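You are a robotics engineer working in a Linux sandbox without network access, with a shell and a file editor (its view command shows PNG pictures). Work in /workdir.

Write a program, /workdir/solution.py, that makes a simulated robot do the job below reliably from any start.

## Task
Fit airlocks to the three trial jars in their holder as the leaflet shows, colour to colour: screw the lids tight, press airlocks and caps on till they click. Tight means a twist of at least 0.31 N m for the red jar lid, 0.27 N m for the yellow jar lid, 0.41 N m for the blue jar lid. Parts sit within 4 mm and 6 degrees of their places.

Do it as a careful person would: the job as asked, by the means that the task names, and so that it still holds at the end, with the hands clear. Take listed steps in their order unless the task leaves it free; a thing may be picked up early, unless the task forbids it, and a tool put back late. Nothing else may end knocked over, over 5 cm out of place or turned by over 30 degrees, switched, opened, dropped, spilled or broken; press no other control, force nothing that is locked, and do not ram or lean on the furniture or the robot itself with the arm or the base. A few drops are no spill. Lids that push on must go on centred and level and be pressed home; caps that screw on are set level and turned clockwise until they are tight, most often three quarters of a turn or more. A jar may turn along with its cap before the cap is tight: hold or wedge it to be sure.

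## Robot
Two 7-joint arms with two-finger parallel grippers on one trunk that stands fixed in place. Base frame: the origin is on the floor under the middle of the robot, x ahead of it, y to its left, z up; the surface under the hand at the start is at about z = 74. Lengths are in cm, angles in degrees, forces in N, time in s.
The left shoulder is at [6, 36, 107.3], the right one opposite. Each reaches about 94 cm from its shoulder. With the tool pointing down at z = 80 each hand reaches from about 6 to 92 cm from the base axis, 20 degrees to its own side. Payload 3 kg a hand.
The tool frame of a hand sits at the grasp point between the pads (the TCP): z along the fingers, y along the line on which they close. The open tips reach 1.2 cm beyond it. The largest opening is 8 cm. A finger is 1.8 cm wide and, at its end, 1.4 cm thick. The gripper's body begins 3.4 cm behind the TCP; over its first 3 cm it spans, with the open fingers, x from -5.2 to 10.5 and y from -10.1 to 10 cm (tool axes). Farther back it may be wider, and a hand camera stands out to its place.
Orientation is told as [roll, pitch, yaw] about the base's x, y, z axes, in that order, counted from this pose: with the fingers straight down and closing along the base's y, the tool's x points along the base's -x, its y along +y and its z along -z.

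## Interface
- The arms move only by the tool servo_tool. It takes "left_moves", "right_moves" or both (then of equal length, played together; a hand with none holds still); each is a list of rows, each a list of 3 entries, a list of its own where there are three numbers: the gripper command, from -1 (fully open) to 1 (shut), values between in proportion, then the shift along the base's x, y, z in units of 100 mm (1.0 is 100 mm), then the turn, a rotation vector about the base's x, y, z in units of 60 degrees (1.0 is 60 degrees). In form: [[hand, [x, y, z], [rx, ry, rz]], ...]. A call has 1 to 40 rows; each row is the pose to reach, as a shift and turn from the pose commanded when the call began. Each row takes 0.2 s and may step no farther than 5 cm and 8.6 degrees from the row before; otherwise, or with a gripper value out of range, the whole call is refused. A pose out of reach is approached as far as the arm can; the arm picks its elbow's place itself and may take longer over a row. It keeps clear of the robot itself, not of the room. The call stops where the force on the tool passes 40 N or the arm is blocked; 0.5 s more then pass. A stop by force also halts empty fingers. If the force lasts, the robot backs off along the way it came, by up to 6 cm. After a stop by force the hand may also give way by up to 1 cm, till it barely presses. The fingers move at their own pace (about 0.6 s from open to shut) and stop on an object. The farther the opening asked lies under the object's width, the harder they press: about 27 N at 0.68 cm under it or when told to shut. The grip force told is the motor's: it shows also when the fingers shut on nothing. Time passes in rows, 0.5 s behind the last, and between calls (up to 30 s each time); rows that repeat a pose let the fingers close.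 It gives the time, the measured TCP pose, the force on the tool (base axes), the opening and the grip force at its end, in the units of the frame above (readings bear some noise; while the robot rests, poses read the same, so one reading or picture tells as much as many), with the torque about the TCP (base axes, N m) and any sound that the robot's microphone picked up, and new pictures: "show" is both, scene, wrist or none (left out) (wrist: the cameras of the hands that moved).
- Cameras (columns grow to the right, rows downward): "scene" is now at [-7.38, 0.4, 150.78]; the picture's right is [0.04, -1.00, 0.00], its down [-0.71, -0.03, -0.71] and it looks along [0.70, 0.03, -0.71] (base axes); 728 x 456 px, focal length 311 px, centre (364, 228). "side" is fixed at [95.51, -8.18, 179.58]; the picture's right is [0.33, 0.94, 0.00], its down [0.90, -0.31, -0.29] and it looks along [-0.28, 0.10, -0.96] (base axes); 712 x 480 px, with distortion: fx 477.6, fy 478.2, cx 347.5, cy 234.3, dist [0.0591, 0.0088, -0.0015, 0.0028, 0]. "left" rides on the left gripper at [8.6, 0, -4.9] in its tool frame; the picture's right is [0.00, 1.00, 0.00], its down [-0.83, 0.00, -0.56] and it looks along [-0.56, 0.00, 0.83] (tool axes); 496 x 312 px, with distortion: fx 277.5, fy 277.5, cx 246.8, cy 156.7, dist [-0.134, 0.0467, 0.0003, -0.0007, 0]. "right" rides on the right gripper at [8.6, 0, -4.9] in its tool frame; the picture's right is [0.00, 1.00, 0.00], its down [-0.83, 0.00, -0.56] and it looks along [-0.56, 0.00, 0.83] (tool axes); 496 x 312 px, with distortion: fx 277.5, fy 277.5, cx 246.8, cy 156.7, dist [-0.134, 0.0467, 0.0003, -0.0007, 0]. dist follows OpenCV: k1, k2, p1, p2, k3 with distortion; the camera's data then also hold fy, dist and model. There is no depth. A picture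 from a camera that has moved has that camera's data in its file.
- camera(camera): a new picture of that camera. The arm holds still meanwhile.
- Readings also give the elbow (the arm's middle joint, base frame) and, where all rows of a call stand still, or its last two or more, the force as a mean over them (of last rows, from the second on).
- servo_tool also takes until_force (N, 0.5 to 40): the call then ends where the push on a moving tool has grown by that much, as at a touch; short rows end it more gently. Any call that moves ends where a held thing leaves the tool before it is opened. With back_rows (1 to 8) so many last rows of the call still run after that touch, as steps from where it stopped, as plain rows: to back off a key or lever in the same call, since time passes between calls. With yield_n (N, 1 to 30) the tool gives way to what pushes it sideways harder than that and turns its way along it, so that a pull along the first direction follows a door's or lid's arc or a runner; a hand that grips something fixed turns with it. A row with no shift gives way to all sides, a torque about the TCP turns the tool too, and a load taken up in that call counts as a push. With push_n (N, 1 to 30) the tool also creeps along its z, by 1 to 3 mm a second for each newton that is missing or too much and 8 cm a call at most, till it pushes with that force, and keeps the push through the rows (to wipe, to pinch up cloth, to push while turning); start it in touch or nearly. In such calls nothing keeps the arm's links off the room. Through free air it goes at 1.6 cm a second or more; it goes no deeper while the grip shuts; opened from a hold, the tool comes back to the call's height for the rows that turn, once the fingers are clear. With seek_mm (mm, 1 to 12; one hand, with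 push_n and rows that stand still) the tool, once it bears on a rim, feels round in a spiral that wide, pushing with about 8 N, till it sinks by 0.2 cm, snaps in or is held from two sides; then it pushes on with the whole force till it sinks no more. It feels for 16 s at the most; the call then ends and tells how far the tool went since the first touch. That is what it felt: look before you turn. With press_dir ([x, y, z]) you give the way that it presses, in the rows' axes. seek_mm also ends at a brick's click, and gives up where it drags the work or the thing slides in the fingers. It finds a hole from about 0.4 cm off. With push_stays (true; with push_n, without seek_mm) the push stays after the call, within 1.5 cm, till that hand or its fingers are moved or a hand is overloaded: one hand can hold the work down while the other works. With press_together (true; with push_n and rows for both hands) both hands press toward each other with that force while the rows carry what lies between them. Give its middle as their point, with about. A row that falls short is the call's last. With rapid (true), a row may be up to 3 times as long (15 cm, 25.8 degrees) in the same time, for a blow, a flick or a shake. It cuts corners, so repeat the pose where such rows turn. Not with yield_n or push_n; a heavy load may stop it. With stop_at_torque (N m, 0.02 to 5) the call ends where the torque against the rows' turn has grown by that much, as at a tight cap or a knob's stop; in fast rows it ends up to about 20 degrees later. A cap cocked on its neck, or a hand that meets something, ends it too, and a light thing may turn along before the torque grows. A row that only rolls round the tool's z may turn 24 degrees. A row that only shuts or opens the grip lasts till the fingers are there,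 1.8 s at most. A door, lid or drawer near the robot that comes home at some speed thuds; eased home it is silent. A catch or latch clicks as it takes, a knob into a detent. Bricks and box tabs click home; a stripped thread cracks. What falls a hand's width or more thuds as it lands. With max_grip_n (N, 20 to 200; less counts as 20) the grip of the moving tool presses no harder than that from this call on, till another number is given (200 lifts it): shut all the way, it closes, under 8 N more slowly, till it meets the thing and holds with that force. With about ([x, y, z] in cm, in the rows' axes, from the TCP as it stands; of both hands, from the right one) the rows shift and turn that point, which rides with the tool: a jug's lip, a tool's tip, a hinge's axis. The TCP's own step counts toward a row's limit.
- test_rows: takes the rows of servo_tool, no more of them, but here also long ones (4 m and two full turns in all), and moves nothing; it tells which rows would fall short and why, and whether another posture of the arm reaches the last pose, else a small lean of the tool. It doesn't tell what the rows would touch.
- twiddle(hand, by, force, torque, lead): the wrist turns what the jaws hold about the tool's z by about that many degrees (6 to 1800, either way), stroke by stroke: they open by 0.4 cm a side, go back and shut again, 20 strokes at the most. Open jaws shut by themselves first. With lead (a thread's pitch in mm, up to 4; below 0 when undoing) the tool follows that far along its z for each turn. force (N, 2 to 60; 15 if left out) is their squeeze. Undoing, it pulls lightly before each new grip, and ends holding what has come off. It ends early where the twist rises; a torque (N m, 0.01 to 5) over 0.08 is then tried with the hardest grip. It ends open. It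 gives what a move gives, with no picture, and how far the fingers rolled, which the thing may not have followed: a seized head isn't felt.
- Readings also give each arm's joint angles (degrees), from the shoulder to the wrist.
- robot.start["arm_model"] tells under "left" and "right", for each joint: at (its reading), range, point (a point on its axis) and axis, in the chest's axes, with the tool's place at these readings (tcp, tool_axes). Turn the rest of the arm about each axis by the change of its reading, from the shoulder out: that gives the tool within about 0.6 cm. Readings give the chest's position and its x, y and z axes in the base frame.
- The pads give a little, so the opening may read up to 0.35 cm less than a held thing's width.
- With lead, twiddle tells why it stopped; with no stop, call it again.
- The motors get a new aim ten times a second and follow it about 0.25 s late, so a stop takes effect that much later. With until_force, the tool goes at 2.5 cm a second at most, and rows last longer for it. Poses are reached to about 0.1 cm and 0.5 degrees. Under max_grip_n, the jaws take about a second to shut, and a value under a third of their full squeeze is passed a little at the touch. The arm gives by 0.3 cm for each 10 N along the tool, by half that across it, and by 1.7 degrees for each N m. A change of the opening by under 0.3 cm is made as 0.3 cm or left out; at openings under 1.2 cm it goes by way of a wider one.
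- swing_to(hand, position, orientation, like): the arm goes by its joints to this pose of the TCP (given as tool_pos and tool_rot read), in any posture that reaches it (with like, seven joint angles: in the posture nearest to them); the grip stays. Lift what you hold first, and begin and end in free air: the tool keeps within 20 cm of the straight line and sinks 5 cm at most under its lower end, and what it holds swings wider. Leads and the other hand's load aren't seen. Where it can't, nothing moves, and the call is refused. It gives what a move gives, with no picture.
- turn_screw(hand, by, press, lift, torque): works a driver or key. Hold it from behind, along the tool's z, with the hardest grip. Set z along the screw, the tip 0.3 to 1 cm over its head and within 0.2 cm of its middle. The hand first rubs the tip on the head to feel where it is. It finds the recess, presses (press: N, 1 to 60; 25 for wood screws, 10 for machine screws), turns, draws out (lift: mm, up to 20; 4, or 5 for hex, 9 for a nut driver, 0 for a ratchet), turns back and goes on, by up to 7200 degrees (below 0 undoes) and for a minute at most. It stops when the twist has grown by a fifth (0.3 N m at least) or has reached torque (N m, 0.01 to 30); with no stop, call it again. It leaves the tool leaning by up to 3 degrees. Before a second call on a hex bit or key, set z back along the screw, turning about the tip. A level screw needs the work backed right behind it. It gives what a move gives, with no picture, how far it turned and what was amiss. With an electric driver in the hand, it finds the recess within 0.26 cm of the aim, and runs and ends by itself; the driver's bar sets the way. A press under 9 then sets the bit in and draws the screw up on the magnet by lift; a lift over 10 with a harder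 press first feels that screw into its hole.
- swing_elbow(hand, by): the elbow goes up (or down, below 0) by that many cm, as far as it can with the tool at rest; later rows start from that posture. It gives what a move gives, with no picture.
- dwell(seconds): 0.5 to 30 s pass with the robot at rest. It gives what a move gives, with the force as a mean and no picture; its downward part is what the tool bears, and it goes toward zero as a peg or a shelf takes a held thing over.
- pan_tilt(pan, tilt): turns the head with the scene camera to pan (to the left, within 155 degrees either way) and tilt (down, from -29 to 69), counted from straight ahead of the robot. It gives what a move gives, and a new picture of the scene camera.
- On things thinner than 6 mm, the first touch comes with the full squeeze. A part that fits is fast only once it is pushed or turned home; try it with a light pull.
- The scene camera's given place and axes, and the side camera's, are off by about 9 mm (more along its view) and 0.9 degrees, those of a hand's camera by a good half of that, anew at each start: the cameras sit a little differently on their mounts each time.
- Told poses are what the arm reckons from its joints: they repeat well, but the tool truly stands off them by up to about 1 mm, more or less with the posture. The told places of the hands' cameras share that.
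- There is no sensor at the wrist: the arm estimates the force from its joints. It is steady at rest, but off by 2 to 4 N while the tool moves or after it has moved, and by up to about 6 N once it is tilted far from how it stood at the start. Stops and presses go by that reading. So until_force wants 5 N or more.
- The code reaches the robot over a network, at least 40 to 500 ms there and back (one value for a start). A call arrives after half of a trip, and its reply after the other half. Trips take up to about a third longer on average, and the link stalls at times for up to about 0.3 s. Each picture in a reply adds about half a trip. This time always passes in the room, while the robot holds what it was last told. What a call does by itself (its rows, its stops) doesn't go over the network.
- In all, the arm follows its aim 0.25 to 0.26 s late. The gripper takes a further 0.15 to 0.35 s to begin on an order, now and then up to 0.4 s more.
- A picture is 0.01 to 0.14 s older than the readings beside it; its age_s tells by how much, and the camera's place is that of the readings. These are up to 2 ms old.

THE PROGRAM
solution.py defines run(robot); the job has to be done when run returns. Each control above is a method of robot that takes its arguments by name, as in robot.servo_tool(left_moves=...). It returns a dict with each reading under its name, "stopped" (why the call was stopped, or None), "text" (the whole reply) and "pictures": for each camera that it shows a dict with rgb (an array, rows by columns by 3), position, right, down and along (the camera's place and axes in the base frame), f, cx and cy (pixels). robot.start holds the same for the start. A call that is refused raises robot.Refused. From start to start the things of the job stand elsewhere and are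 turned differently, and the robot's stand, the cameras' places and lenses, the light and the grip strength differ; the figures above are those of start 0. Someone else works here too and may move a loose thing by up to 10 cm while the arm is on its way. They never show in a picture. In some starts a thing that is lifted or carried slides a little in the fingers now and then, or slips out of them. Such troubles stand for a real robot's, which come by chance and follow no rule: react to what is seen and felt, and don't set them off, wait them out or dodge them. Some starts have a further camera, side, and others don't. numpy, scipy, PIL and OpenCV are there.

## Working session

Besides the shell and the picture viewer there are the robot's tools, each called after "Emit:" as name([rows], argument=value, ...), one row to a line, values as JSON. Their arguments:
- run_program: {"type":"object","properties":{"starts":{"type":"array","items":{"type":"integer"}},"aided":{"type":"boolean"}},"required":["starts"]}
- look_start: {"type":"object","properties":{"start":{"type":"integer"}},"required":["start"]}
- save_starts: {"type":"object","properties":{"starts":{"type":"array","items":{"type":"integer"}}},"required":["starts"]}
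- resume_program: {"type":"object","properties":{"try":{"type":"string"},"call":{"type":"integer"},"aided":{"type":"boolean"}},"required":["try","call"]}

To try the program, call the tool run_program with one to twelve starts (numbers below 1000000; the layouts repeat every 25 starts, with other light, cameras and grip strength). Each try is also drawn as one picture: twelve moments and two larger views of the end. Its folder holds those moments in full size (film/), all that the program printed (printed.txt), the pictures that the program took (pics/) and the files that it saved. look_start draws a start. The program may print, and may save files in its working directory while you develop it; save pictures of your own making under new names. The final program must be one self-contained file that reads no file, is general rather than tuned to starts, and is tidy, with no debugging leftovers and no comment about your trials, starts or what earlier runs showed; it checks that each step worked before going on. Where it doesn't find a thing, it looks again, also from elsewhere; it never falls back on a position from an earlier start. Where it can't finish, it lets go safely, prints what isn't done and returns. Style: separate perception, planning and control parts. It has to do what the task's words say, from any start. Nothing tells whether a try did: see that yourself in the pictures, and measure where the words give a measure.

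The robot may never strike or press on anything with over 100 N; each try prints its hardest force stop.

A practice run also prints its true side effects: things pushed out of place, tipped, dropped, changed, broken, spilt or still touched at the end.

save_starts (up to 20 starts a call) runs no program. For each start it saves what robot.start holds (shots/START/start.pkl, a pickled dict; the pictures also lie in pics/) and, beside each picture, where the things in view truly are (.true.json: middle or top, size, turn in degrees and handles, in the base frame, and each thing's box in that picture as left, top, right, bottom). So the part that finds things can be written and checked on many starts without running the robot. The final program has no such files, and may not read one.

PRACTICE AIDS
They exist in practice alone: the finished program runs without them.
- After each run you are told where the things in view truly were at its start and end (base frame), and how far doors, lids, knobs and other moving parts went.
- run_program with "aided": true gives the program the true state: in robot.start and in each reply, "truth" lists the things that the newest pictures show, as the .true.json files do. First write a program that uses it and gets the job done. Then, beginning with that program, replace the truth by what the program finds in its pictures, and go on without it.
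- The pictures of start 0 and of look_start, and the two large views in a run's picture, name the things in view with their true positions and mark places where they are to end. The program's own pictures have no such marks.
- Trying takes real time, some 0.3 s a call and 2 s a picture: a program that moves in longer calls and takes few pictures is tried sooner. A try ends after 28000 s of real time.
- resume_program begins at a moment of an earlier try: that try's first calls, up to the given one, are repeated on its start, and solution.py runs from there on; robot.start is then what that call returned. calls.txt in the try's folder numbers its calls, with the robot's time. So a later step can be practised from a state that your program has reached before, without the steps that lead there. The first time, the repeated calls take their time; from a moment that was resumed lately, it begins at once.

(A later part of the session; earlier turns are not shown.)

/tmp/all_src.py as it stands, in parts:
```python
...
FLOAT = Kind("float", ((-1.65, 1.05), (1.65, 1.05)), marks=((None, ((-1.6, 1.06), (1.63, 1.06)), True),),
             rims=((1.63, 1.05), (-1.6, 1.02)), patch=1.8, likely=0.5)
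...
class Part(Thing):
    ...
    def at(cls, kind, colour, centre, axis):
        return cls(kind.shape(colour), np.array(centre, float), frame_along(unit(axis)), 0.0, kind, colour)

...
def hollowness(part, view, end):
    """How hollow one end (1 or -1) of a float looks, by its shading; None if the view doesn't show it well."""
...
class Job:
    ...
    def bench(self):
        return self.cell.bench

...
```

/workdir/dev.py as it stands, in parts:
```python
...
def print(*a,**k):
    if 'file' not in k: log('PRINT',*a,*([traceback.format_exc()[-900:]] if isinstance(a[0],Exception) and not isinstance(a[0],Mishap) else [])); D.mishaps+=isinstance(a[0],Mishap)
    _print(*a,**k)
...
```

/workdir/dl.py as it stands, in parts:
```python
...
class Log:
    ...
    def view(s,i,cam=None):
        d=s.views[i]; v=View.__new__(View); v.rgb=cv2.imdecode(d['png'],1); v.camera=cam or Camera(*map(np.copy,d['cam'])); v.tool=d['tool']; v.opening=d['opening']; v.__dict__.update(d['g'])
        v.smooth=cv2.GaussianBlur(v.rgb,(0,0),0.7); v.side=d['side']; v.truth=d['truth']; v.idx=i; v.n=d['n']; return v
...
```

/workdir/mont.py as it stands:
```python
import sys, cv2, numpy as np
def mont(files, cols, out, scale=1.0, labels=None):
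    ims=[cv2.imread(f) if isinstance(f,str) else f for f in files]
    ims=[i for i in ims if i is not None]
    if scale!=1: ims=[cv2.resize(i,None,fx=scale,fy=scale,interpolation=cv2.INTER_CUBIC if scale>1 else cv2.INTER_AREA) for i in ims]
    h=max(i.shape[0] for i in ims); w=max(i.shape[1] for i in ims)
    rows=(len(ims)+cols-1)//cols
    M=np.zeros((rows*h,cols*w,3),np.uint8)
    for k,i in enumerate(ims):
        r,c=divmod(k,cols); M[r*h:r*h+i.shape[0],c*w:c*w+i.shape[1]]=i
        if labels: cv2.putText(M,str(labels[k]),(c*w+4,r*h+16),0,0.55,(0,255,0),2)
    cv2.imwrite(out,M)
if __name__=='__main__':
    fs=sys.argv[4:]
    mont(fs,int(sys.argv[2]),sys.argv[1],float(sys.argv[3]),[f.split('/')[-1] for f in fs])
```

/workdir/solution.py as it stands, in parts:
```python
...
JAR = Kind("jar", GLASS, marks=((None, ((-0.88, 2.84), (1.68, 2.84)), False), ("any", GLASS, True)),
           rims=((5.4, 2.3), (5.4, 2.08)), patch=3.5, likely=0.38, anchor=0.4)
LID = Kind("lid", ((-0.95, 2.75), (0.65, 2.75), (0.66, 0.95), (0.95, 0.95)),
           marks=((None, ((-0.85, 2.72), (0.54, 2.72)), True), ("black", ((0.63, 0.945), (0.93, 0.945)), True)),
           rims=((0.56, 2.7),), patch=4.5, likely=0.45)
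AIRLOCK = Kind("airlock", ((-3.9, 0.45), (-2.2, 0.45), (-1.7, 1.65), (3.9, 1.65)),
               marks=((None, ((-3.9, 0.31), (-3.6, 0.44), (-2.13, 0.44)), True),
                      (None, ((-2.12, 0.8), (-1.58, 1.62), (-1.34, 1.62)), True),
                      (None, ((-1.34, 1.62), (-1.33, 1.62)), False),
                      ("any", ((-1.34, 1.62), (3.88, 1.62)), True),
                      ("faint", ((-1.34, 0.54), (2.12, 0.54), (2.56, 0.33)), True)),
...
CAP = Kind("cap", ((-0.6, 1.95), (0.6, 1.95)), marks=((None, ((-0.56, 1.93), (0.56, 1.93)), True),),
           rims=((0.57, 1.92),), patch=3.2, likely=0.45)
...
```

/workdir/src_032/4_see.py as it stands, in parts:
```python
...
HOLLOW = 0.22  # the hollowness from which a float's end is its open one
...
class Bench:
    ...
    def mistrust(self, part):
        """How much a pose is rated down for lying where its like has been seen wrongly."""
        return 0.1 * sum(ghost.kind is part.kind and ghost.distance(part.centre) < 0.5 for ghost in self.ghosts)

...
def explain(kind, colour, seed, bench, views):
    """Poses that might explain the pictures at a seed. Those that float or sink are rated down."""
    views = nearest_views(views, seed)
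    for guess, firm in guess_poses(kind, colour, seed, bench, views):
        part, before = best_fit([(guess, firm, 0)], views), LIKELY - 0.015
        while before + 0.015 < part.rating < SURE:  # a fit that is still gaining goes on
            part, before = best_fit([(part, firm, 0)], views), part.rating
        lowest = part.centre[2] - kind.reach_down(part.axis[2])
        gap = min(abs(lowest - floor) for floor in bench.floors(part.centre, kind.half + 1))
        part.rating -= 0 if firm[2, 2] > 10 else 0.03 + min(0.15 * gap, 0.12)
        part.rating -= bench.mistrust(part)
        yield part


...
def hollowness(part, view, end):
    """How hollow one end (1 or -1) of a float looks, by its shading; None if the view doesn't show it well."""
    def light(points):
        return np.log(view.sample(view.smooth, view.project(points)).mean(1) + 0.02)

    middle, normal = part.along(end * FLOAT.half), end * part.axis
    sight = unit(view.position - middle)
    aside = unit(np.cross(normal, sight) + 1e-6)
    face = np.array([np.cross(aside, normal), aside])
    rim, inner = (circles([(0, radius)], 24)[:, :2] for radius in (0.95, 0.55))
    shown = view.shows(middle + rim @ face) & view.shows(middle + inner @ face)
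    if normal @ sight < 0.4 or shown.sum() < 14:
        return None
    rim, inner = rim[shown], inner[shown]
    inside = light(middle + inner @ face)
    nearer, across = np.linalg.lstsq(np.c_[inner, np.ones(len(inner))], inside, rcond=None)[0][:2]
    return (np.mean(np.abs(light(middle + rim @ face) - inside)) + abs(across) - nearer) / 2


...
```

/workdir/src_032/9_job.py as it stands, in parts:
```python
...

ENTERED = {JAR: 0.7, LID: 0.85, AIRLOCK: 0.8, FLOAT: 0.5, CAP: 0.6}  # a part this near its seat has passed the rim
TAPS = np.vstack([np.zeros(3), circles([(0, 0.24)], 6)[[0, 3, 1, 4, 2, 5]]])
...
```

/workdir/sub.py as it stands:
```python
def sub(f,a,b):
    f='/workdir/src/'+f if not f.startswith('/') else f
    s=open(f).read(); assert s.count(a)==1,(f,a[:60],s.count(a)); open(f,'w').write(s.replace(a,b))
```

```bash
cd /workdir && cat src/8_cell.py && cat t65.py && cat src/7_control.py
```

```text
# ======================================================================== control: getting about and looking

# Views of the right hand, mirrored for the left: target in the holder's frame, heading, lean, distance.
OVERVIEW = (((0, 0, 1.8), -60, -10, 29), ((0, 0, 1.8), 0, -15, 30), ((15, -6, -2), 0, 3, 35),
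            ((0, 0, 1.8), 70, 10, 31), ((0, 0, 1.8), 150, -25, 31), ((14, -30, -2), 170, -28, 34),
            ((18, -24, -2), 65, 8, 35), ((20, -27, -2), 0, 0, 36), ((-3, -28, -2), 0, -10, 36))


class Cell:
    """The two arms at the bench."""

    def __init__(self, robot):
        self.link = Link(robot)
        self.arms = {side: Arm(self.link, side) for side in SIDES}
        self.models = {side: arm.kinematics for side, arm in self.arms.items()}
        self.head = Camera()
        self.bench = None

    def room(self, but=None, arms=()):
        if not self.bench:
            return UnseenRoom()
        return Room(self.bench, [part for part in self.bench.parts if part is not but], arms)

    def swing_over(self, arm, end):
        """Rises and swings to over a pose. The way is planned anew wherever the arm takes another posture."""
        room = self.room(arms=[(other.kinematics, other.joints) for other in self.arms.values() if other is not arm])
        for _ in range(4):
            stops, free = plan_way(arm.kinematics, room, (arm.position, arm.rot, arm.joints), end, arm.points)
            if free < 0.5:
                break
            rise = arm.kinematics.forward(stops[0])[0][0, 2] - arm.position[2]
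            if rise > 0.7:
                arm.move(arm.position + rise * UP)
            for here, there in pairwise(stops):
                if np.abs(arm.joints - here).max() > 0.25:
                    break
                arm.swing(there)
            else:
                return
        raise Mishap(f"no clear way for the {arm.side} hand to {end[0].round()}")

    def travel(self, arm, position, rot, joints=None):
        """Rises, swings across and comes down to a pose."""
        if joints is None:
            (joints,), (strain,) = arm.kinematics.solve(position, rot)
            if np.isinf(strain):
                raise Mishap(f"the {arm.side} hand can't reach {position.round()}")
        near = np.linalg.norm(position - arm.position) < 2.5 and np.abs(joints - arm.joints).max() < 0.3
        if not near:
            self.swing_over(arm, (position, rot, joints))
        if near or np.linalg.norm(position - arm.position) > 0.3:
            arm.move(position, rot)

    def park(self, arm):
        if np.linalg.norm(arm.position - PARKING[arm.side]) > 3:
            self.travel(arm, PARKING[arm.side], tool_axes(0))

    def alone(self, side):
        """An arm, once the other one is out of its way."""
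        for other in self.arms.values():
            if other.side != side:
                self.park(other)
        return self.arms[side]

    def stand_by(self, stance):
        """Takes the stance's arm to where its way in begins."""
        arm = self.alone(stance.side)
        self.travel(arm, stance.position + stance.back, stance.rot, stance.joints)
        return arm

    def spot_holder(self):
        """The holder, roughly, from the head's camera."""
        for arm in self.arms.values():
            self.park(arm)
        for pan, tilt in ((0, 45), (0, 36), (20, 42), (-20, 42)):
            view = View(self.link.call("pan_tilt", pan=pan, tilt=tilt)["pictures"]["scene"], self.head)
            holder = find_fixture([view], "wood", HOLDER_SIZE, TABLE + MAT_SIZE[2] + HOLDER_SIZE[2] / 2,
                                  grid(np.arange(35, 95), np.arange(-45, 45)), upright_rots(-90, 90, 10), 8)
            if holder and holder.rating > LIKELY:
                return holder
        raise Mishap("the holder isn't to be seen")

    def overview(self, holder, aside):
        """Pictures of the whole bench from both hands, their headings turned aside by some degrees."""
        views = []
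        for side, sign in SIDES.items():
            arm = self.alone(side)
            arm.open()
            for target, heading, lean, distance in OVERVIEW:
                rot = holder.rot @ tool_axes(aside - sign * heading, lean)
                with suppress(Mishap):
                    self.travel(arm, viewing_pose(holder.world(np.multiply(target, [1, -sign, 1])), rot, distance), rot)
                    views.append(arm.look())
        return views

    def look_round(self, target, headings=(0, 90, 180, 270), lean=-8, distance=27):
        """Yields pictures of a spot from several sides, with the hand that is nearer to it as far as that will do."""
        arms = sorted(self.arms.values(), key=lambda arm: np.linalg.norm(arm.position - target))
        for heading in headings:
            stances = (plan_look({arm.side: arm.kinematics}, self.room(), target, heading, lean, distance)
                       for arm in arms)
            stance = next(filter(None, stances), None)
            if stance:
                with suppress(Mishap):
                    arm = self.stand_by(stance)
                    arm.open()
                    yield arm.look()

    def survey(self, aside=0):
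        """Finds the fixtures and checks the stacks; forgets the loose parts. Gives the pictures."""
        holder = self.bench.holder if self.bench and not aside else self.spot_holder()
        views = self.overview(holder, aside)
        if len(views) < len(OVERVIEW):
            raise Mishap("too few pictures of the bench could be taken")
        if self.bench:
            self.bench.loose = []
            follow_holder(self.bench, holder, views)
            for colour in COLOURS:
                review_stack(self.bench, colour, views)
        else:
            calibrate(holder, views)
            self.bench = find_fixtures(views, holder) if holder.rating > SURE else None
        if not self.bench:
            raise Mishap("the holder, the mat, the rack and the leaflet weren't all made out")
        return views
from dl import *
L=Log('032_start291'); S=L.states[0]; B=bench_of(S)
start=pickle.load(open('shots/16/start.pkl','rb')); K={s:Kinematics(start,s) for s in SIDES}
cap=[p for p in B.loose if p.kind is CAP and p.colour=='red'][0]
room=Room(B,[p for p in B.loose if p is not cap])
st=plan_taking(K,room,cap,moving_grasps(CAP),partial(set_down,B,cap))
print(st.side,st.position,st.rot[:,2],st.rot[:,0],st.back,np.degrees(st.joints),st.cost)
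k=K[st.side]
q,_=k.track(st.joints[None],(st.position+st.back)[None],st.rot[None],10,False)
for h in (0,3,6,9,12,16,20):
    qq,ok=k.track(q,(st.position+st.back+h*UP)[None],st.rot[None],15,False)
    print(h,ok,np.degrees(qq[0]).round(),room.link_room(k,qq),room.hand_room((st.position+st.back+h*UP)[None],st.rot[None],np.array([5.5])))
print(k.links(q)[0]); print(B.leaflet.centre,B.holder.centre)
L2=Log('032_start285'); L3=Log('032_start298')
ims=[L2.view(69).rgb[:,:,::-1].copy(),L2.view(71).rgb[:,:,::-1].copy()]
V=survey_views(L3); B3=bench_of(L3.states[0]); p=[p for p in B3.loose if p.kind is AIRLOCK and p.colour=='red'][0]
for v in nearest_views(V,p.centre)[:2]: ims.append(overlay(v,[p],1,r=5))
print(len(nearest_views(V,p.centre)))
out(ims,2)


# ======================================================================== control: one arm

class Mishap(Exception):
    """A step did not go as planned; the message tells what was seen or felt."""


class Lost(Mishap):
    """A part isn't where it was; it is likely to lie near the given place."""

    def __init__(self, message, place):
        super().__init__(message)
        self.place = place


class Link:
    """The robot's controls, its latest readings and whether it has heard a click."""

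    def __init__(self, robot):
        self.robot, self.reading, self.clicked = robot, robot.start, False

    def call(self, control, **arguments):
        try:
            reply = getattr(self.robot, control)(**arguments)
        except self.robot.Refused as refusal:
            raise Mishap(f"{control} was refused: {refusal}") from None
        self.reading = {**self.reading, **reply}
        self.clicked |= any(sound in str(reply.get("heard")) for sound in ("click", "snap"))
        return reply


def paced(length):
    """The shares of a way, so many full rows long, at which its rows end. They shorten toward the end."""
    shares, left = [], length
    while left > 0.33:
        left -= min(1, 0.18 + 0.45 * left)
        shares.append(1 - left / length)
    return shares + [1.0]


class Arm:
    """Moves one hand. Every move is reckoned from the measured pose."""

    def __init__(self, link, side):
        self.link, self.side = link, side
        self.kinematics = Kinematics(link.robot.start, side)
        self.camera = Camera()
        self.command = -1.0
        self.held = None  # the part between the fingers, in the tool's frame
        self.width = 0.0  # of that part, as the jaws found it
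        self.source = None  # the stance at which it was taken

    def read(self, name):
        return np.array(self.link.reading[f"{self.side}_{name}"], float)

    @property
    def position(self):
        return self.read("tool_pos")

    @property
    def rot(self):
        return Rot.from_euler("xyz", self.read("tool_rot"), degrees=True).as_matrix() @ TOOL_DOWN

    @property
    def joints(self):
        return np.radians(self.read("joint angles"))

    @property
    def opening(self):
        return float(self.read("grip_width"))

    @property
    def load(self):
        """The held part, where it is now."""
        return self.held.in_world(self.position, self.rot)

    @property
    def points(self):
        """Points on the outside of the hand and of what it holds, in the tool's frame."""
        return np.vstack([PALM_POINTS, finger_points(self.opening)] + ([self.held.hull()] if self.held else []))

    @property
    def grasp(self):
        axes = frame_along(self.held.axis)
        return Grasp(-self.held.centre @ axes, axes.T, self.width)

    def play(self, shifts, spins, **options):
        rows = [[self.command, (shift / 10).tolist(), (spin / 60).tolist()] for shift, spin in zip(shifts, spins)]
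        reply = self.link.call("servo_tool", **{f"{self.side}_moves": rows}, **options)
        self.check_load(reply)
        return reply

    def check_load(self, reply):
        empty = "left the tool" in str(reply["stopped"]) or self.opening < min(self.width - 1.5, self.width / 2)
        if self.held and empty:
            part, self.held = self.held, None
            raise Lost(f"the {part} slipped out of the {self.side} hand", self.position)

    def move(self, position, rot=None, **options):
        """Goes along a straight line through free air."""
        shift = position - self.position
        spin = np.zeros(3) if rot is None else Rot.from_matrix(rot @ self.rot.T).as_rotvec(degrees=True)
        shares = paced(max(np.linalg.norm(shift) / 4.5, np.linalg.norm(spin) / 8))
        reply = self.play(np.outer(shares, shift), np.outer(shares, spin), **options)
        if np.linalg.norm(self.position - position) > 1.5 or "force" in str(reply["stopped"]):
            raise Mishap(f"the {self.side} hand fell short: {reply['stopped']}")

    def feel(self, position, force, step=0.5):
        """Creeps toward a point till the push has grown by a force; gives how far it stopped short."""
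        shift = position - self.position
        shares = np.linspace(0, 1, int(np.clip(np.linalg.norm(shift) / step, 0, 39)) + 2)[1:]
        reply = self.play(np.outer(shares, shift), np.outer(shares, np.zeros(3)), until_force=force)
        short = position - self.position
        if not reply["stopped"] and np.linalg.norm(short) > 0.25:  # it still pushes, if with less than that force
            self.play(-short[None], np.zeros((1, 3)))
        return float(np.linalg.norm(short))

    def roll(self, degrees, **options):
        """Turns the tool about its own z."""
        shares = np.linspace(0, 1, int(abs(degrees) / 20) + 2)[1:]
        self.play(np.outer(shares, np.zeros(3)), np.outer(shares, degrees * self.rot[:, 2]), **options)

    def swing(self, joints, splits=3):
        """Goes to a posture by the joints; where that is refused, by halves, and the shortest ways by rows."""
        (position,), (rot,) = self.kinematics.forward(joints)[:2]
        with warnings.catch_warnings(action="ignore"):
            orientation = Rot.from_matrix(rot @ TOOL_DOWN).as_euler("xyz", degrees=True)
        try:
            reply = self.link.call("swing_to", hand=self.side, position=position.tolist(),
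                                   orientation=orientation.tolist(), like=np.degrees(joints).tolist())
        except Mishap:
            if not splits:
                return self.move(position, rot)
            self.swing((self.joints + joints) / 2, splits - 1)
            return self.swing(joints, splits - 1)
        self.check_load(reply)
        if np.linalg.norm(self.position - position) > 2:
            raise Mishap(f"the {self.side} arm's swing fell short: {reply['stopped']}")

    def hold_still(self, **options):
        return self.play(np.zeros((1, 3)), np.zeros((1, 3)), **options)

    def open(self, opening=8.0):
        self.held = None
        if abs(self.command - (1 - opening / 4)) > 0.01:
            self.command = float(1 - opening / 4)
            self.hold_still()

    def shut(self, width):
        """Closes the jaws, which are to stop on something of about that width."""
        self.command = 1.0
        stopped = self.hold_still()["stopped"]
        self.width = self.opening
        if stopped or not -0.65 < self.width - width < 0.45:
            raise Mishap(f"the {self.side} jaws stopped at {self.width:.2f} cm instead of {width:.2f} cm")

    def look(self):
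        picture = self.hold_still(show="wrist")["pictures"][self.side]
        return View(picture, self.camera, (self.position, self.rot), self.opening)
```

```bash
cd /workdir && export OMP_NUM_THREADS=1 OPENBLAS_NUM_THREADS=1 && cat > t66.py <<'E'
from sub import sub
sub('4_see.py','''    return (np.mean(np.abs(light(middle + rim @ face) - inside)) + abs(across) - nearer) / 2
''','''    hollow = (np.mean(np.abs(light(middle + rim @ face) - inside)) + abs(across) - nearer) / 2
    return hollow if hollow > HOLLOW or inside.std() < 0.16 else None  # a closed end in plain view is evenly lit
''')
sub('4_see.py','''        part.rating -= bench.mistrust(part)
        yield part''','''        part.rating -= bench.mistrust(part) + 0.05 * (len(views) < 3)
        yield part''')
sub('4_see.py','''"""Poses that might explain the pictures at a seed. Those that float or sink are rated down."""''','''"""Poses that might explain the pictures at a seed. Those that float, sink or are barely seen are rated down."""''')
E
python3 t66.py && ./build.sh && cat t61.py && cat dev.py | head -80 && grep -l hollowness t*.py
```

```text
2156 solution.py
from dl import *
import time
for run in sys.argv[1:]:
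    L=Log(run); S=L.states[0]; B=bench_of(S); V=survey_views(L); old=B.loose; B.loose=[]
    area=B.holder.world(grid(np.arange(-34,38,.6),np.arange(-66,66,.6),[0]))[:,:2]
    F=find_parts(B,V,[(k,'white' if k is FLOAT else c) for k in SEATS for c in COLOURS],area)
    print(run,len(F),*[f"{p.kind.name[0]}{p.rating:.2f}"+(f"(!{d:.1f})" if (d:=min(np.linalg.norm(p.centre-o.centre) for o in old if o.kind is p.kind))>.4 else '') for p in F])


# ---------------------------------------------------------------- DEV ONLY
import pickle, time, traceback, sys
np.set_printoptions(suppress=True, linewidth=220, precision=2)
class D:
    f=None; truth={}; floats=[]; recs=[]; n=0; t=0; t0=time.time(); c0=time.process_time(); job=None; views=[]; depth=0; mishaps=0
WALL,MISHAPS=62,6
class Enough(BaseException): pass
def log(*a):
    if D.f is None: D.f=open('dev.txt','w')
    print(f'[{D.n} {D.t:.0f}s w{time.time()-D.t0:.0f}]',*a,file=D.f,flush=True)
_print=print
def print(*a,**k):
    if 'file' not in k: log('PRINT',*a,*([traceback.format_exc()[-900:]] if isinstance(a[0],Exception) and not isinstance(a[0],Mishap) else [])); D.mishaps+=isinstance(a[0],Mishap)
    _print(*a,**k)
NAMES={'jar':'%s trial jar','lid':'%s jar lid','airlock':'%s airlock','cap':'%s airlock cap'}
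def note_truth(o):
    T=o.get('truth')
    if not T: return
    fl=[t for t in T if 'float' in t['name']]
    D.floats=fl+[t for t in D.floats if all(np.linalg.norm(np.subtract(t['centre'],u['centre']))>1.5 for u in fl)][:max(0,6-len(fl))]
    for t in T: t['n']=D.n; D.truth[t['name']]=t
def tru(p):
    if p.kind is FLOAT: return min(D.floats,key=lambda t:np.linalg.norm(t['centre']-p.centre)+.001*(D.n-t['n']),default=None)
    return D.truth.get(NAMES[p.kind.name]%p.colour)
def desc(p):
    t=tru(p); s=f'{p} r{p.rating:.2f} at {p.centre} t{angle_between(p.axis,UP):.1f}'
    return s+(f' ERR{p.centre-t["centre"]} t{t["tilt"]}'+('' if t['n']==D.n else f' (old {t["n"]})') if t else '')
_call=Link.call
def call(self,control,**a):
    if time.time()-D.t0>WALL*60 or D.mishaps>MISHAPS: raise Enough
    try: o=_call(self,control,**a)
    except Mishap as e: log('REFUSED',e,{k:np.round(v) for k,v in a.items() if k in('like','position')},a.get('hand'),self.reading.get(f"{a.get('hand')}_joint angles"),self.reading['left_tool_pos'],self.reading['right_tool_pos']); raise
    D.n+=1; D.t=o.get('time_s',D.t); note_truth(o)
    if o.get('heard'): log('heard',o['heard'])
    if o.get('stopped') and 'as was asked' not in o['stopped']: log('stopped',control,o['stopped'][:160])
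    if control=='swing_to':
        e=np.abs(np.array(o[a['hand']+'_joint angles'])-a['like'])
        if e.max()>12: log('swing posture differs',np.round(a['like']),o[a['hand']+'_joint angles'])
    return o
Link.call=call
def pack(v):
    return dict(png=cv2.imencode('.png',v.rgb)[1],cam=(v.camera.offset.copy(),v.camera.cast.copy()),tool=v.tool,opening=v.opening,
                g={k:getattr(v,k) for k in('told_position','told_axes','focal','middle','dist')})
def pp(p): return (p.kind.name,p.colour,p.centre.copy(),p.rot.copy(),p.rating)
_look=Arm.look
def look(self):
    v=_look(self); v.idx=len(D.views); D.views.append(dict(pack(v),side=self.side,n=D.n,truth=self.link.reading.get('truth'))); return v
Arm.look=look
def wrap(name,after,owner=None):
    g=globals(); f=getattr(owner,name) if owner else g[name]
    def w(*a,**k):
        c=time.process_time(); r=f(*a,**k)
        try: after(r,time.process_time()-c,*a,**k)
        except Exception: log('DEVERR',traceback.format_exc()[-300:])
        return r
    setattr(owner,name,w) if owner else g.__setitem__(name,w)
def rec(tag,prior,r,v): D.recs.append((tag,pp(prior),pp(r),v.idx))
wrap('see_resting',lambda r,c,p,v:(rec('rest',p,r,v),log(f' rest v{v.idx}',desc(r),'moved',r.centre-p.centre,f'{angle_between(r.axis,p.axis):.0f}')))
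wrap('see_held',lambda r,c,p,v:(rec('held',p,r,v),log(f' held v{v.idx}',desc(r.in_world(*v.tool)),'moved',r.centre-p.centre,f'{angle_between(r.axis,p.axis):.1f} w{v.opening}')))
wrap('see_fitted',lambda r,c,p,V:(rec('fitted',p,r,V[0]),log(f' fitted v{V[0].idx}+{len(V)-1}',desc(r),'moved',r.centre-p.centre)) if V else 0)
def _ho(r,c,p,v,end):
    if r is not None:
        P=p.world(circles([(end*FLOAT.half,x) for x in(.2,.45,.7)],16)); g=np.log(v.sample(v.smooth,v.project(P[v.shows(P)])).mean(1)+.02)
        log(f' hollow v{v.idx} end{end} {r:.2f} std {g.std():.2f} d{np.linalg.norm(v.position-p.centre):.0f}')
wrap('hollowness',_ho)
def _bf(r,c,trials,V):
    f=sys._getframe(2); n=f.f_code.co_name
    if n=='follow_base':
        st=f.f_locals['stack']; t=[t for t in(tru(p) for p in st[:3]) if t and t['n']==D.n] if st else [D.truth.get('jar holder')]
        log(f' base v{V[0].idx} {f.f_locals["colour"]}/{len(st)} r{r.rating:.2f}',r.centre[:2],'moved',(r.centre-trials[0][0].centre)[:2],*([f'ERR{(r.centre-t[-1]["centre"])[:2]}'] if t and t[-1] else []))
    if n=='review_stack': log(' review',desc(r))
wrap('best_fit',_bf)
wrap('find_parts',lambda r,c,B,V,W,area:log(f'find_parts {c:.0f}s v{V[0].idx}..{V[-1].idx} {len(r)}/{len(W)}',*['\n      '+desc(p) for p in r]))
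wrap('calibrate',lambda r,c,h,V:log(f'calibrate {len(V)} views r{h.rating:.2f}',h.centre,D.truth.get('jar holder',{}).get('centre')))
wrap('find_fixtures',lambda r,c,V,h:log('fixtures',r and [(round(t.rating,2),h.local(t.centre)) for t in(r.mat,r.rack,r.leaflet)]))
def _plan(r,c,job,kind,colours):
    save_state()
    if r:
t16.py
t17.py
```

```bash
cd /workdir && export OMP_NUM_THREADS=1 OPENBLAS_NUM_THREADS=1 && cat runs/0{27,28,29,30,32}_*/dev.txt | grep " hollow v" | awk '{h=$(NF-3); s=$(NF-1); if (h<0.22) {n++; if (s>0.12) print h,s}} END{print n}' ; cat > t67.py <<'E'
from dl import *
L=Log('032_start285')
for tag,prior,r,idx in L.recs:
    if r[0]=='float' and tag in('rest',):
        p=Part.at(FLOAT,'white',r[2],r[3][:,2]); v=L.view(idx)
        print(idx,p.centre.round(1),[hollowness(p,v,e) for e in (1,-1)])
E
python3 t67.py; timeout 400 python3 t61.py 032_start298
```

```text
-0.21 0.19
-0.17 0.22
-0.00 0.16
0.01 0.17
-0.14 0.13
0.18 0.13
-0.23 0.18
-0.14 0.16
-0.08 0.14
0.13 0.15
-0.17 0.15
-0.08 0.15
-0.15 0.18
-0.01 0.23
0.04 0.21
-0.24 0.19
143
18 [ 80.4 -18.5  75.1] [None, np.float64(-0.003943678392854977)]
19 [78.6  5.  75.1] [None, None]
62 [ 80.3 -18.5  75. ] [None, np.float64(0.43286099634044084)]
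66 [ 64.5 -19.   76.6] [np.float64(0.02467423729230576), None]
69 [78.6  5.  75.1] [None, None]
71 [67. 33. 76.] [None, np.float64(-0.023502133292344685)]
93 [67.  33.  76.1] [None, np.float64(0.6064341468839558)]
94 [67.  33.  76.1] [None, None]
032_start298 15 c0.91 c0.87 c0.81 l0.93 l0.91 l0.87 j0.76 j0.76 j0.74 a0.75 a0.57(!6.0) a0.53 f0.86 f0.86 f0.78
```

```bash
cd /workdir && cp src_032/4_see.py src/4_see.py && cat > t66.py <<'E'
from sub import sub
sub('4_see.py','''        part.rating -= bench.mistrust(part)
        yield part''','''        part.rating -= bench.mistrust(part) + 0.05 * (len(views) < 3)
        yield part''')
sub('4_see.py','''"""Poses that might explain the pictures at a seed. Those that float or sink are rated down."""''','''"""Poses that might explain the pictures at a seed. Those that float, sink or are barely seen are rated down."""''')
E
python3 t66.py; diff -r src src_032; sed -n 80,140p dev.py; grep -n -A12 "float.*-> *red\|PLAN.*float" runs/032_start285/dev.txt | sed -n 1,50p | cut -c1-200
```

```text
diff -r src/4_see.py src_032/4_see.py
185c185
<     """Poses that might explain the pictures at a seed. Those that float, sink or are barely seen are rated down."""
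---
>     """Poses that might explain the pictures at a seed. Those that float or sink are rated down."""
194c194
<         part.rating -= bench.mistrust(part) + 0.05 * (len(views) < 3)
---
>         part.rating -= bench.mistrust(part)
    if r:
        p,s,col=r; log(f'PLAN {c:.1f}s {p} -> {col} {s.side} cost {s.cost:.2f} open {s.opening:.1f} w{s.grasp.width:.1f} off {s.grasp.offset} slant {angle_between(s.grasp.rot[:,2],-UP):.0f} lean {angle_between(s.rot[:,2],-UP):.0f}')
    else: log(f'PLAN {c:.1f}s none')
wrap('plan',_plan,Job)
wrap('plan_way',lambda r,c,*a:log(f' way {c:.1f}s free {r[1]:.1f} n{0 if r[0] is None else len(r[0])-1}') if r[1]<2.5 or c>.7 or len(r[0])>2 else 0)
wrap('feel',lambda r,c,arm,pos,force,*a:log(f'  feel {force} short {r:.2f}',arm.position,'F',arm.read('wrist_force'),arm.held and desc(arm.load)),Arm)
wrap('shut',lambda r,c,arm,w:log(f'  shut {arm.width:.2f}/{w:.2f} F{arm.read("grip_force")}'),Arm)
wrap('roll',lambda r,c,arm,d,**k:log(f'  roll {d}',arm.position,'q7',arm.read('joint angles')[6],arm.read('moment'),*[(n,t['centre'][2],t['yaw']) for n,t in D.truth.items() if t['n']==D.n and ('jar' in n) and np.linalg.norm((t['centre']-arm.position)[:2])<2]) if k else 0,Arm)
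def _mv(r,c,arm,*a,**k):
    if np.linalg.norm(arm.position-a[0])>.4: log('  MOVE off',arm.position-a[0],sys._getframe(2).f_code.co_name,arm.read('wrist_force'))
    if sys._getframe(2).f_code.co_name=='twist_tight':
        R=arm.link.reading; log('  tw',R['left_moment'][2],R['right_moment'][2],R['left_wrist_force'],*[t['yaw'] for n,t in sorted(D.truth.items()) if t['n']==D.n and 'jar' in n and 'holder' not in n and np.linalg.norm((t['centre']-arm.position)[:2])<2])
wrap('move',_mv,Arm)
def state():
    J=D.job; B=J.bench
    return dict(n=D.n,fix=[(t.centre,t.rot) for t in(B.holder,B.mat,B.rack,B.leaflet)],loose=[pp(p) for p in B.loose],stacks={c:[pp(p) for p in s] for c,s in B.stacks.items()},
                tight=[p.colour for p in J.tight],cams={s:(a.camera.offset,a.camera.cast) for s,a in J.cell.arms.items()},reading={k:v for k,v in J.cell.link.reading.items() if k not in('pictures','text','truth')},
                commands={s:a.command for s,a in J.cell.arms.items()})
D.states=[]
def save_state(): D.states.append(state())
_tighten=tighten
def tighten(cell,colour): save_state(); log('TIGHTEN',colour); _tighten(cell,colour)
KINDS={k.name:k for k in SEATS}
def unp(t): k=KINDS[t[0]]; return Part(k.shape(t[1]),t[2].copy(),t[3].copy(),t[4],k,t[1])
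def bench_of(S):
    hs=holder_shape(); shapes=[hs[hs.point[:,2]>HOLDER_SIZE[2]/2-.01],None,None,None]
    return Bench(*[Thing(s,*f) for s,f in zip(shapes,S['fix'])],[unp(t) for t in S['loose']],[],{c:[unp(t) for t in s] for c,s in S['stacks'].items()})
RESUME=None
def run(robot):
    note_truth(robot.start)
    if RESUME:
        S=pickle.loads(RESUME); robot.start.update({**S['reading'],**robot.start}) ; D.n=S['n']
    job=D.job=Job(robot)
    if RESUME:
        job.cell.bench=B=bench_of(S); job.tight={B.stacks[c][1] for c in S['tight']}; job.surveys=1; sv=job.survey
        for s,a in job.cell.arms.items(): a.camera.offset,a.camera.cast=S['cams'][s]; a.command=S['commands'][s]
        job.survey=lambda:setattr(job,'survey',sv)
    try: job.work()
    except Enough: print('DEV CAP',[job.step_of(c) for c in COLOURS])
    except Exception: print(traceback.format_exc()[-1500:])
    finally:
        try:
            with suppress(Enough): job.finish()
        finally:
            pickle.dump(dict(views=D.views,recs=D.recs,states=D.states),open('log.pkl','wb')); log("END cpu",round(time.process_time()-D.c0),"MB",__import__("resource").getrusage(0).ru_maxrss//1024)
191:[358 736s w1853] PLAN 0.6s white float -> blue right cost 3.29 open 2.8 w2.1 off [0.7 0.  1.2] slant 90 lean 8
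192-[364 748s w1870]  rest v62 white float r0.88 at [ 80.29 -18.49  75.05] t90.0 moved [-0.11  0.02 -0.  ] 1
193-[364 748s w1870]  hollow v62 end-1 0.43 std 0.19 d12
194-[366 751s w1874]   feel 10 short 0.05 [ 81.46 -18.61  75.7 ] F [0.3 0.8 0.8] None
195-[367 753s w1876]   shut 1.99/2.10 F28.9
196-[369 756s w1886] REFUSED swing_to was refused: it found no way there; nothing moved {'position': array([ 60.,  -4., 114.]), 'like': array([   5.,   46.,   11.,   65.,   67.,  125., -115.])} right 
197-[373 764s w1904]  held v63 white float r0.58 at [59.91 -3.7  97.6 ] t0.0 moved [-0.  0.  0.] 0.1 w1.99
198-[373 764s w1904]  base v63 blue/3 r0.67 [59.77 -3.63] moved [-0.14  0.06]
199-[375 768s w1910]   feel 7 short 0.03 [60.31 -4.01 94.97] F [-0.3  0.1 -2.4] white float r0.58 at [59.77 -3.6  93.8 ] t0.0
200-[378 772s w1914]  fitted v64+0 white float r0.00 at [59.77 -3.63 90.8 ] t0.0 moved [0. 0. 0.]
201-[378 772s w1915]  way 0.3s free 3.0 n2
202-[384 782s w1925]  fitted v65+0 white float r0.64 at [59.72 -3.58 90.8 ] t0.0 moved [-0.05  0.05 -0.  ]
203-[384 782s w1925]  base v65 blue/4 r0.52 [59.78 -3.64] moved [ 0.   -0.01]
204:[384 782s w1981] PLAN 34.9s white float -> yellow right cost 1.24 open 3.7 w2.1 off [0.  0.  1.7] slant 0 lean 0
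205-[388 818s w2015]  rest v66 white float r0.91 at [ 64.47 -18.96  76.65] t0.0 moved [-0.04  0.   -0.  ] 0
206-[388 818s w2015]  hollow v66 end1 0.02 std 0.01 d14
207-[390 821s w2019]   feel 10 short 0.04 [ 64.44 -18.93  78.35] F [0.2 1.1 0.9] None
208-[391 823s w2022]   shut 1.98/2.10 F28.9
209-[396 830s w2042]  held v67 white float r0.71 at [59.6   5.94 97.72] t0.5 moved [-0.03 -0.   -0.01] 0.3 w1.98
210-[396 830s w2042]  base v67 yellow/3 r0.58 [59.6   5.95] moved [ 0.04 -0.02]
211-[398 835s w2050]   feel 7 short 0.04 [59.56  5.9  95.07] F [-0.6  0.8  1.2] white float r0.71 at [59.61  5.93 93.38] t0.2
212-[401 838s w2056]  fitted v68+0 white float r0.55 at [59.55  5.91 90.8 ] t0.0 moved [-0.04 -0.05 -0.  ]
213-[401 838s w2056]  base v68 yellow/4 r0.57 [59.62  5.94] moved [ 0.03 -0.02]
214:[401 838s w2058] PLAN 2.5s white float -> None left cost 1.56 open 3.7 w2.1 off [0.7 0.  0. ] slant 90 lean 0
215-[403 845s w2066]  way 0.2s free 3.0 n2
216-[407 854s w2076]  rest v69 white float r0.57 at [78.58  5.04 75.05] t90.0 moved [0.02 0.   0.  ] 0
217-[407 854s w2076]  hollow v69 end1 0.04 std 0.21 d13
218-[409 857s w2080]   feel 10 short 0.11 [78.59  5.03 75.86] F [-1.3 -0.3 -0.1] None
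219-[410 859s w2081]   shut 1.97/2.10 F29.2
220-[412 861s w2087]  held v70 white float r0.64 at [78.71  5.04 78.09] t89.5 moved [-0.08  0.01 -0.08] 0.2 w1.97
221-[416 872s w2110]   feel 6 short 0.61 [66.83 33.03 76.87] F [ 1.7 -0.1 -1.6] white float r0.64 at [66.91 33.04 76.16] t90.2
222:[418 874s w2121] PLAN 6.4s white float -> red left cost 1.63 open 3.7 w2.1 off [0.4 0.  1.7] slant 90 lean 0
223-[422 888s w2136]  rest v71 white float r0.74 at [66.96 32.98 76.05] t90.0 moved [ 0.05 -0.06 -0.  ] 0
224-[422 888s w2136]  hollow v71 end-1 -0.02 std 0.09 d11
225-[424 892s w2139]   feel 10 short 0.04 [65.28 33.   76.46] F [0.4 1.9 0.2] None
226-[425 893s w2141]   shut 1.97/2.10 F28.9
227-[426 894s w2144]  way 0.2s free 3.0 n2
228-[431 902s w2159]  held v72 white float r0.77 at [59.69 15.46 97.61] t0.1 moved [0.02 0.   0.01] 0.0 w1.97
229-[431 902s w2159]  base v72 red/3 r0.68 [59.85 15.6 ] moved [0.18 0.17]
230-[433 905s w2167]   feel 7 short 0.57 [60.17 15.85 95.54] F [ 3.4 -3.4  2.2] white float r0.77 at [59.84 15.59 93.84] t0.1
231-[436 910s w2176]   feel 7 short 0.57 [60.46 15.84 95.54] F [ 4.2 -4.   1.8] white float r0.77 at [60.13 15.58 93.84] t0.1
232-[439 914s w2186]   feel 7 short 0.57 [59.89 15.83 95.54] F [ 1.6 -4.7  3.7] white float r0.77 at [59.56 15.58 93.84] t0.1
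233-[442 918s w2195]   feel 7 short 0.58 [60.3  16.04 95.55] F [ 1.2 -3.5  3.8] white float r0.77 at [59.97 15.79 93.85] t0.1
234-[445 923s w2204]   feel 7 short 0.58 [60.08 15.58 95.54] F [ 2.1 -4.5  2.8] white float r0.77 at [59.75 15.33 93.84] t0.1
--
262:[529 1073s w2449] PLAN 8.9s white float -> red left cost 1.66 open 3.7 w2.1 off [0.4 0.  1.7] slant 80 lean 10
263-[534 1090s w2466]  rest v94 white float r0.92 at [67.01 33.03 76.05] t90.0 moved [-0.    0.01 -0.  ] 0
264-[536 1093s w2469]   feel 10 short 0.03 [68.7  33.06 76.43] F [0.8 0.9 1.3] None
265-[537 1094s w2471]   shut 1.99/2.10 F29.0
266-[542 1104s w2495]  held v95 white float r0.64 at [59.88 15.67 97.62] t0.2 moved [ 0.02 -0.    0.02] 0.3 w1.99
```

```bash
cd /workdir && cat runs/0{27,28,29,30,32}_*/dev.txt | grep "feel 7 short.*float" | awk '{for(i=1;i<=NF;i++) if($i=="short") print $(i+1)}' | sort -n | uniq -c | tr '\n' ';'
```

```text
      4 0.01;      8 0.02;     19 0.03;     20 0.04;     15 0.05;     23 0.06;     13 0.07;     22 0.08;      8 0.09;     10 0.10;      2 0.11;      3 0.12;      1 0.54;      5 0.57;      3 0.58;      2 1.97;      2 1.98;
```

```bash
cd /workdir && python3 - <<'E'
from sub import sub
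sub('9_job.py','ENTERED = {JAR: 0.7, LID: 0.85, AIRLOCK: 0.8, FLOAT: 0.5, CAP: 0.6}  # a part this near its seat has passed the rim','ENTERED = {JAR: 0.7, LID: 0.85, AIRLOCK: 0.8, FLOAT: 0.35, CAP: 0.6}  # a part this near its seat has passed the rim')
E
./build.sh && awk 'length>120' solution.py | wc -l && python3 -m pyflakes solution.py 2>&1 | head; grep -n -i "start [0-9]\|trial \|run [0-9]\|debug\|pickle\|open(" solution.py | grep -v "arm.open(\|\.open(\|def open" | head; rm -rf src_033; cp -r src src_033; sed -n 1,40p solution.py
```

```text
2155 solution.py
0
python3.13: No module named pyflakes
1:"""Fits lids, airlocks, floats and caps to three trial jars in their holder.
"""Fits lids, airlocks, floats and caps to three trial jars in their holder.

Lengths are in cm, angles in degrees unless said otherwise, all in the robot's base frame.
The file runs from geometry and the kit's shapes over perception, planning and control to the job.
"""
import warnings
from collections import Counter
from contextlib import suppress
from copy import copy
from dataclasses import dataclass, field, replace
from functools import cache, cached_property, partial
from itertools import chain, pairwise, product

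import cv2
import numpy as np
from scipy.spatial.transform import Rotation as Rot

# ======================================================================== geometry

X, Y, UP = np.eye(3)
TOOL_DOWN = np.diag([-1.0, 1.0, -1.0])
HALF_ROLL = np.diag([-1.0, -1.0, 1.0])


def unit(v):
    v = np.asarray(v, float)
    return v / np.linalg.norm(v, axis=-1, keepdims=True)


def orthonormal(m):
    u, _, vt = np.linalg.svd(m)
    return u @ vt


def turn(axis, degrees):
    """Rotation matrices about an axis."""
    return Rot.from_rotvec(np.multiply.outer(np.radians(degrees), axis)).as_matrix()


def angle_between(a, b):
```

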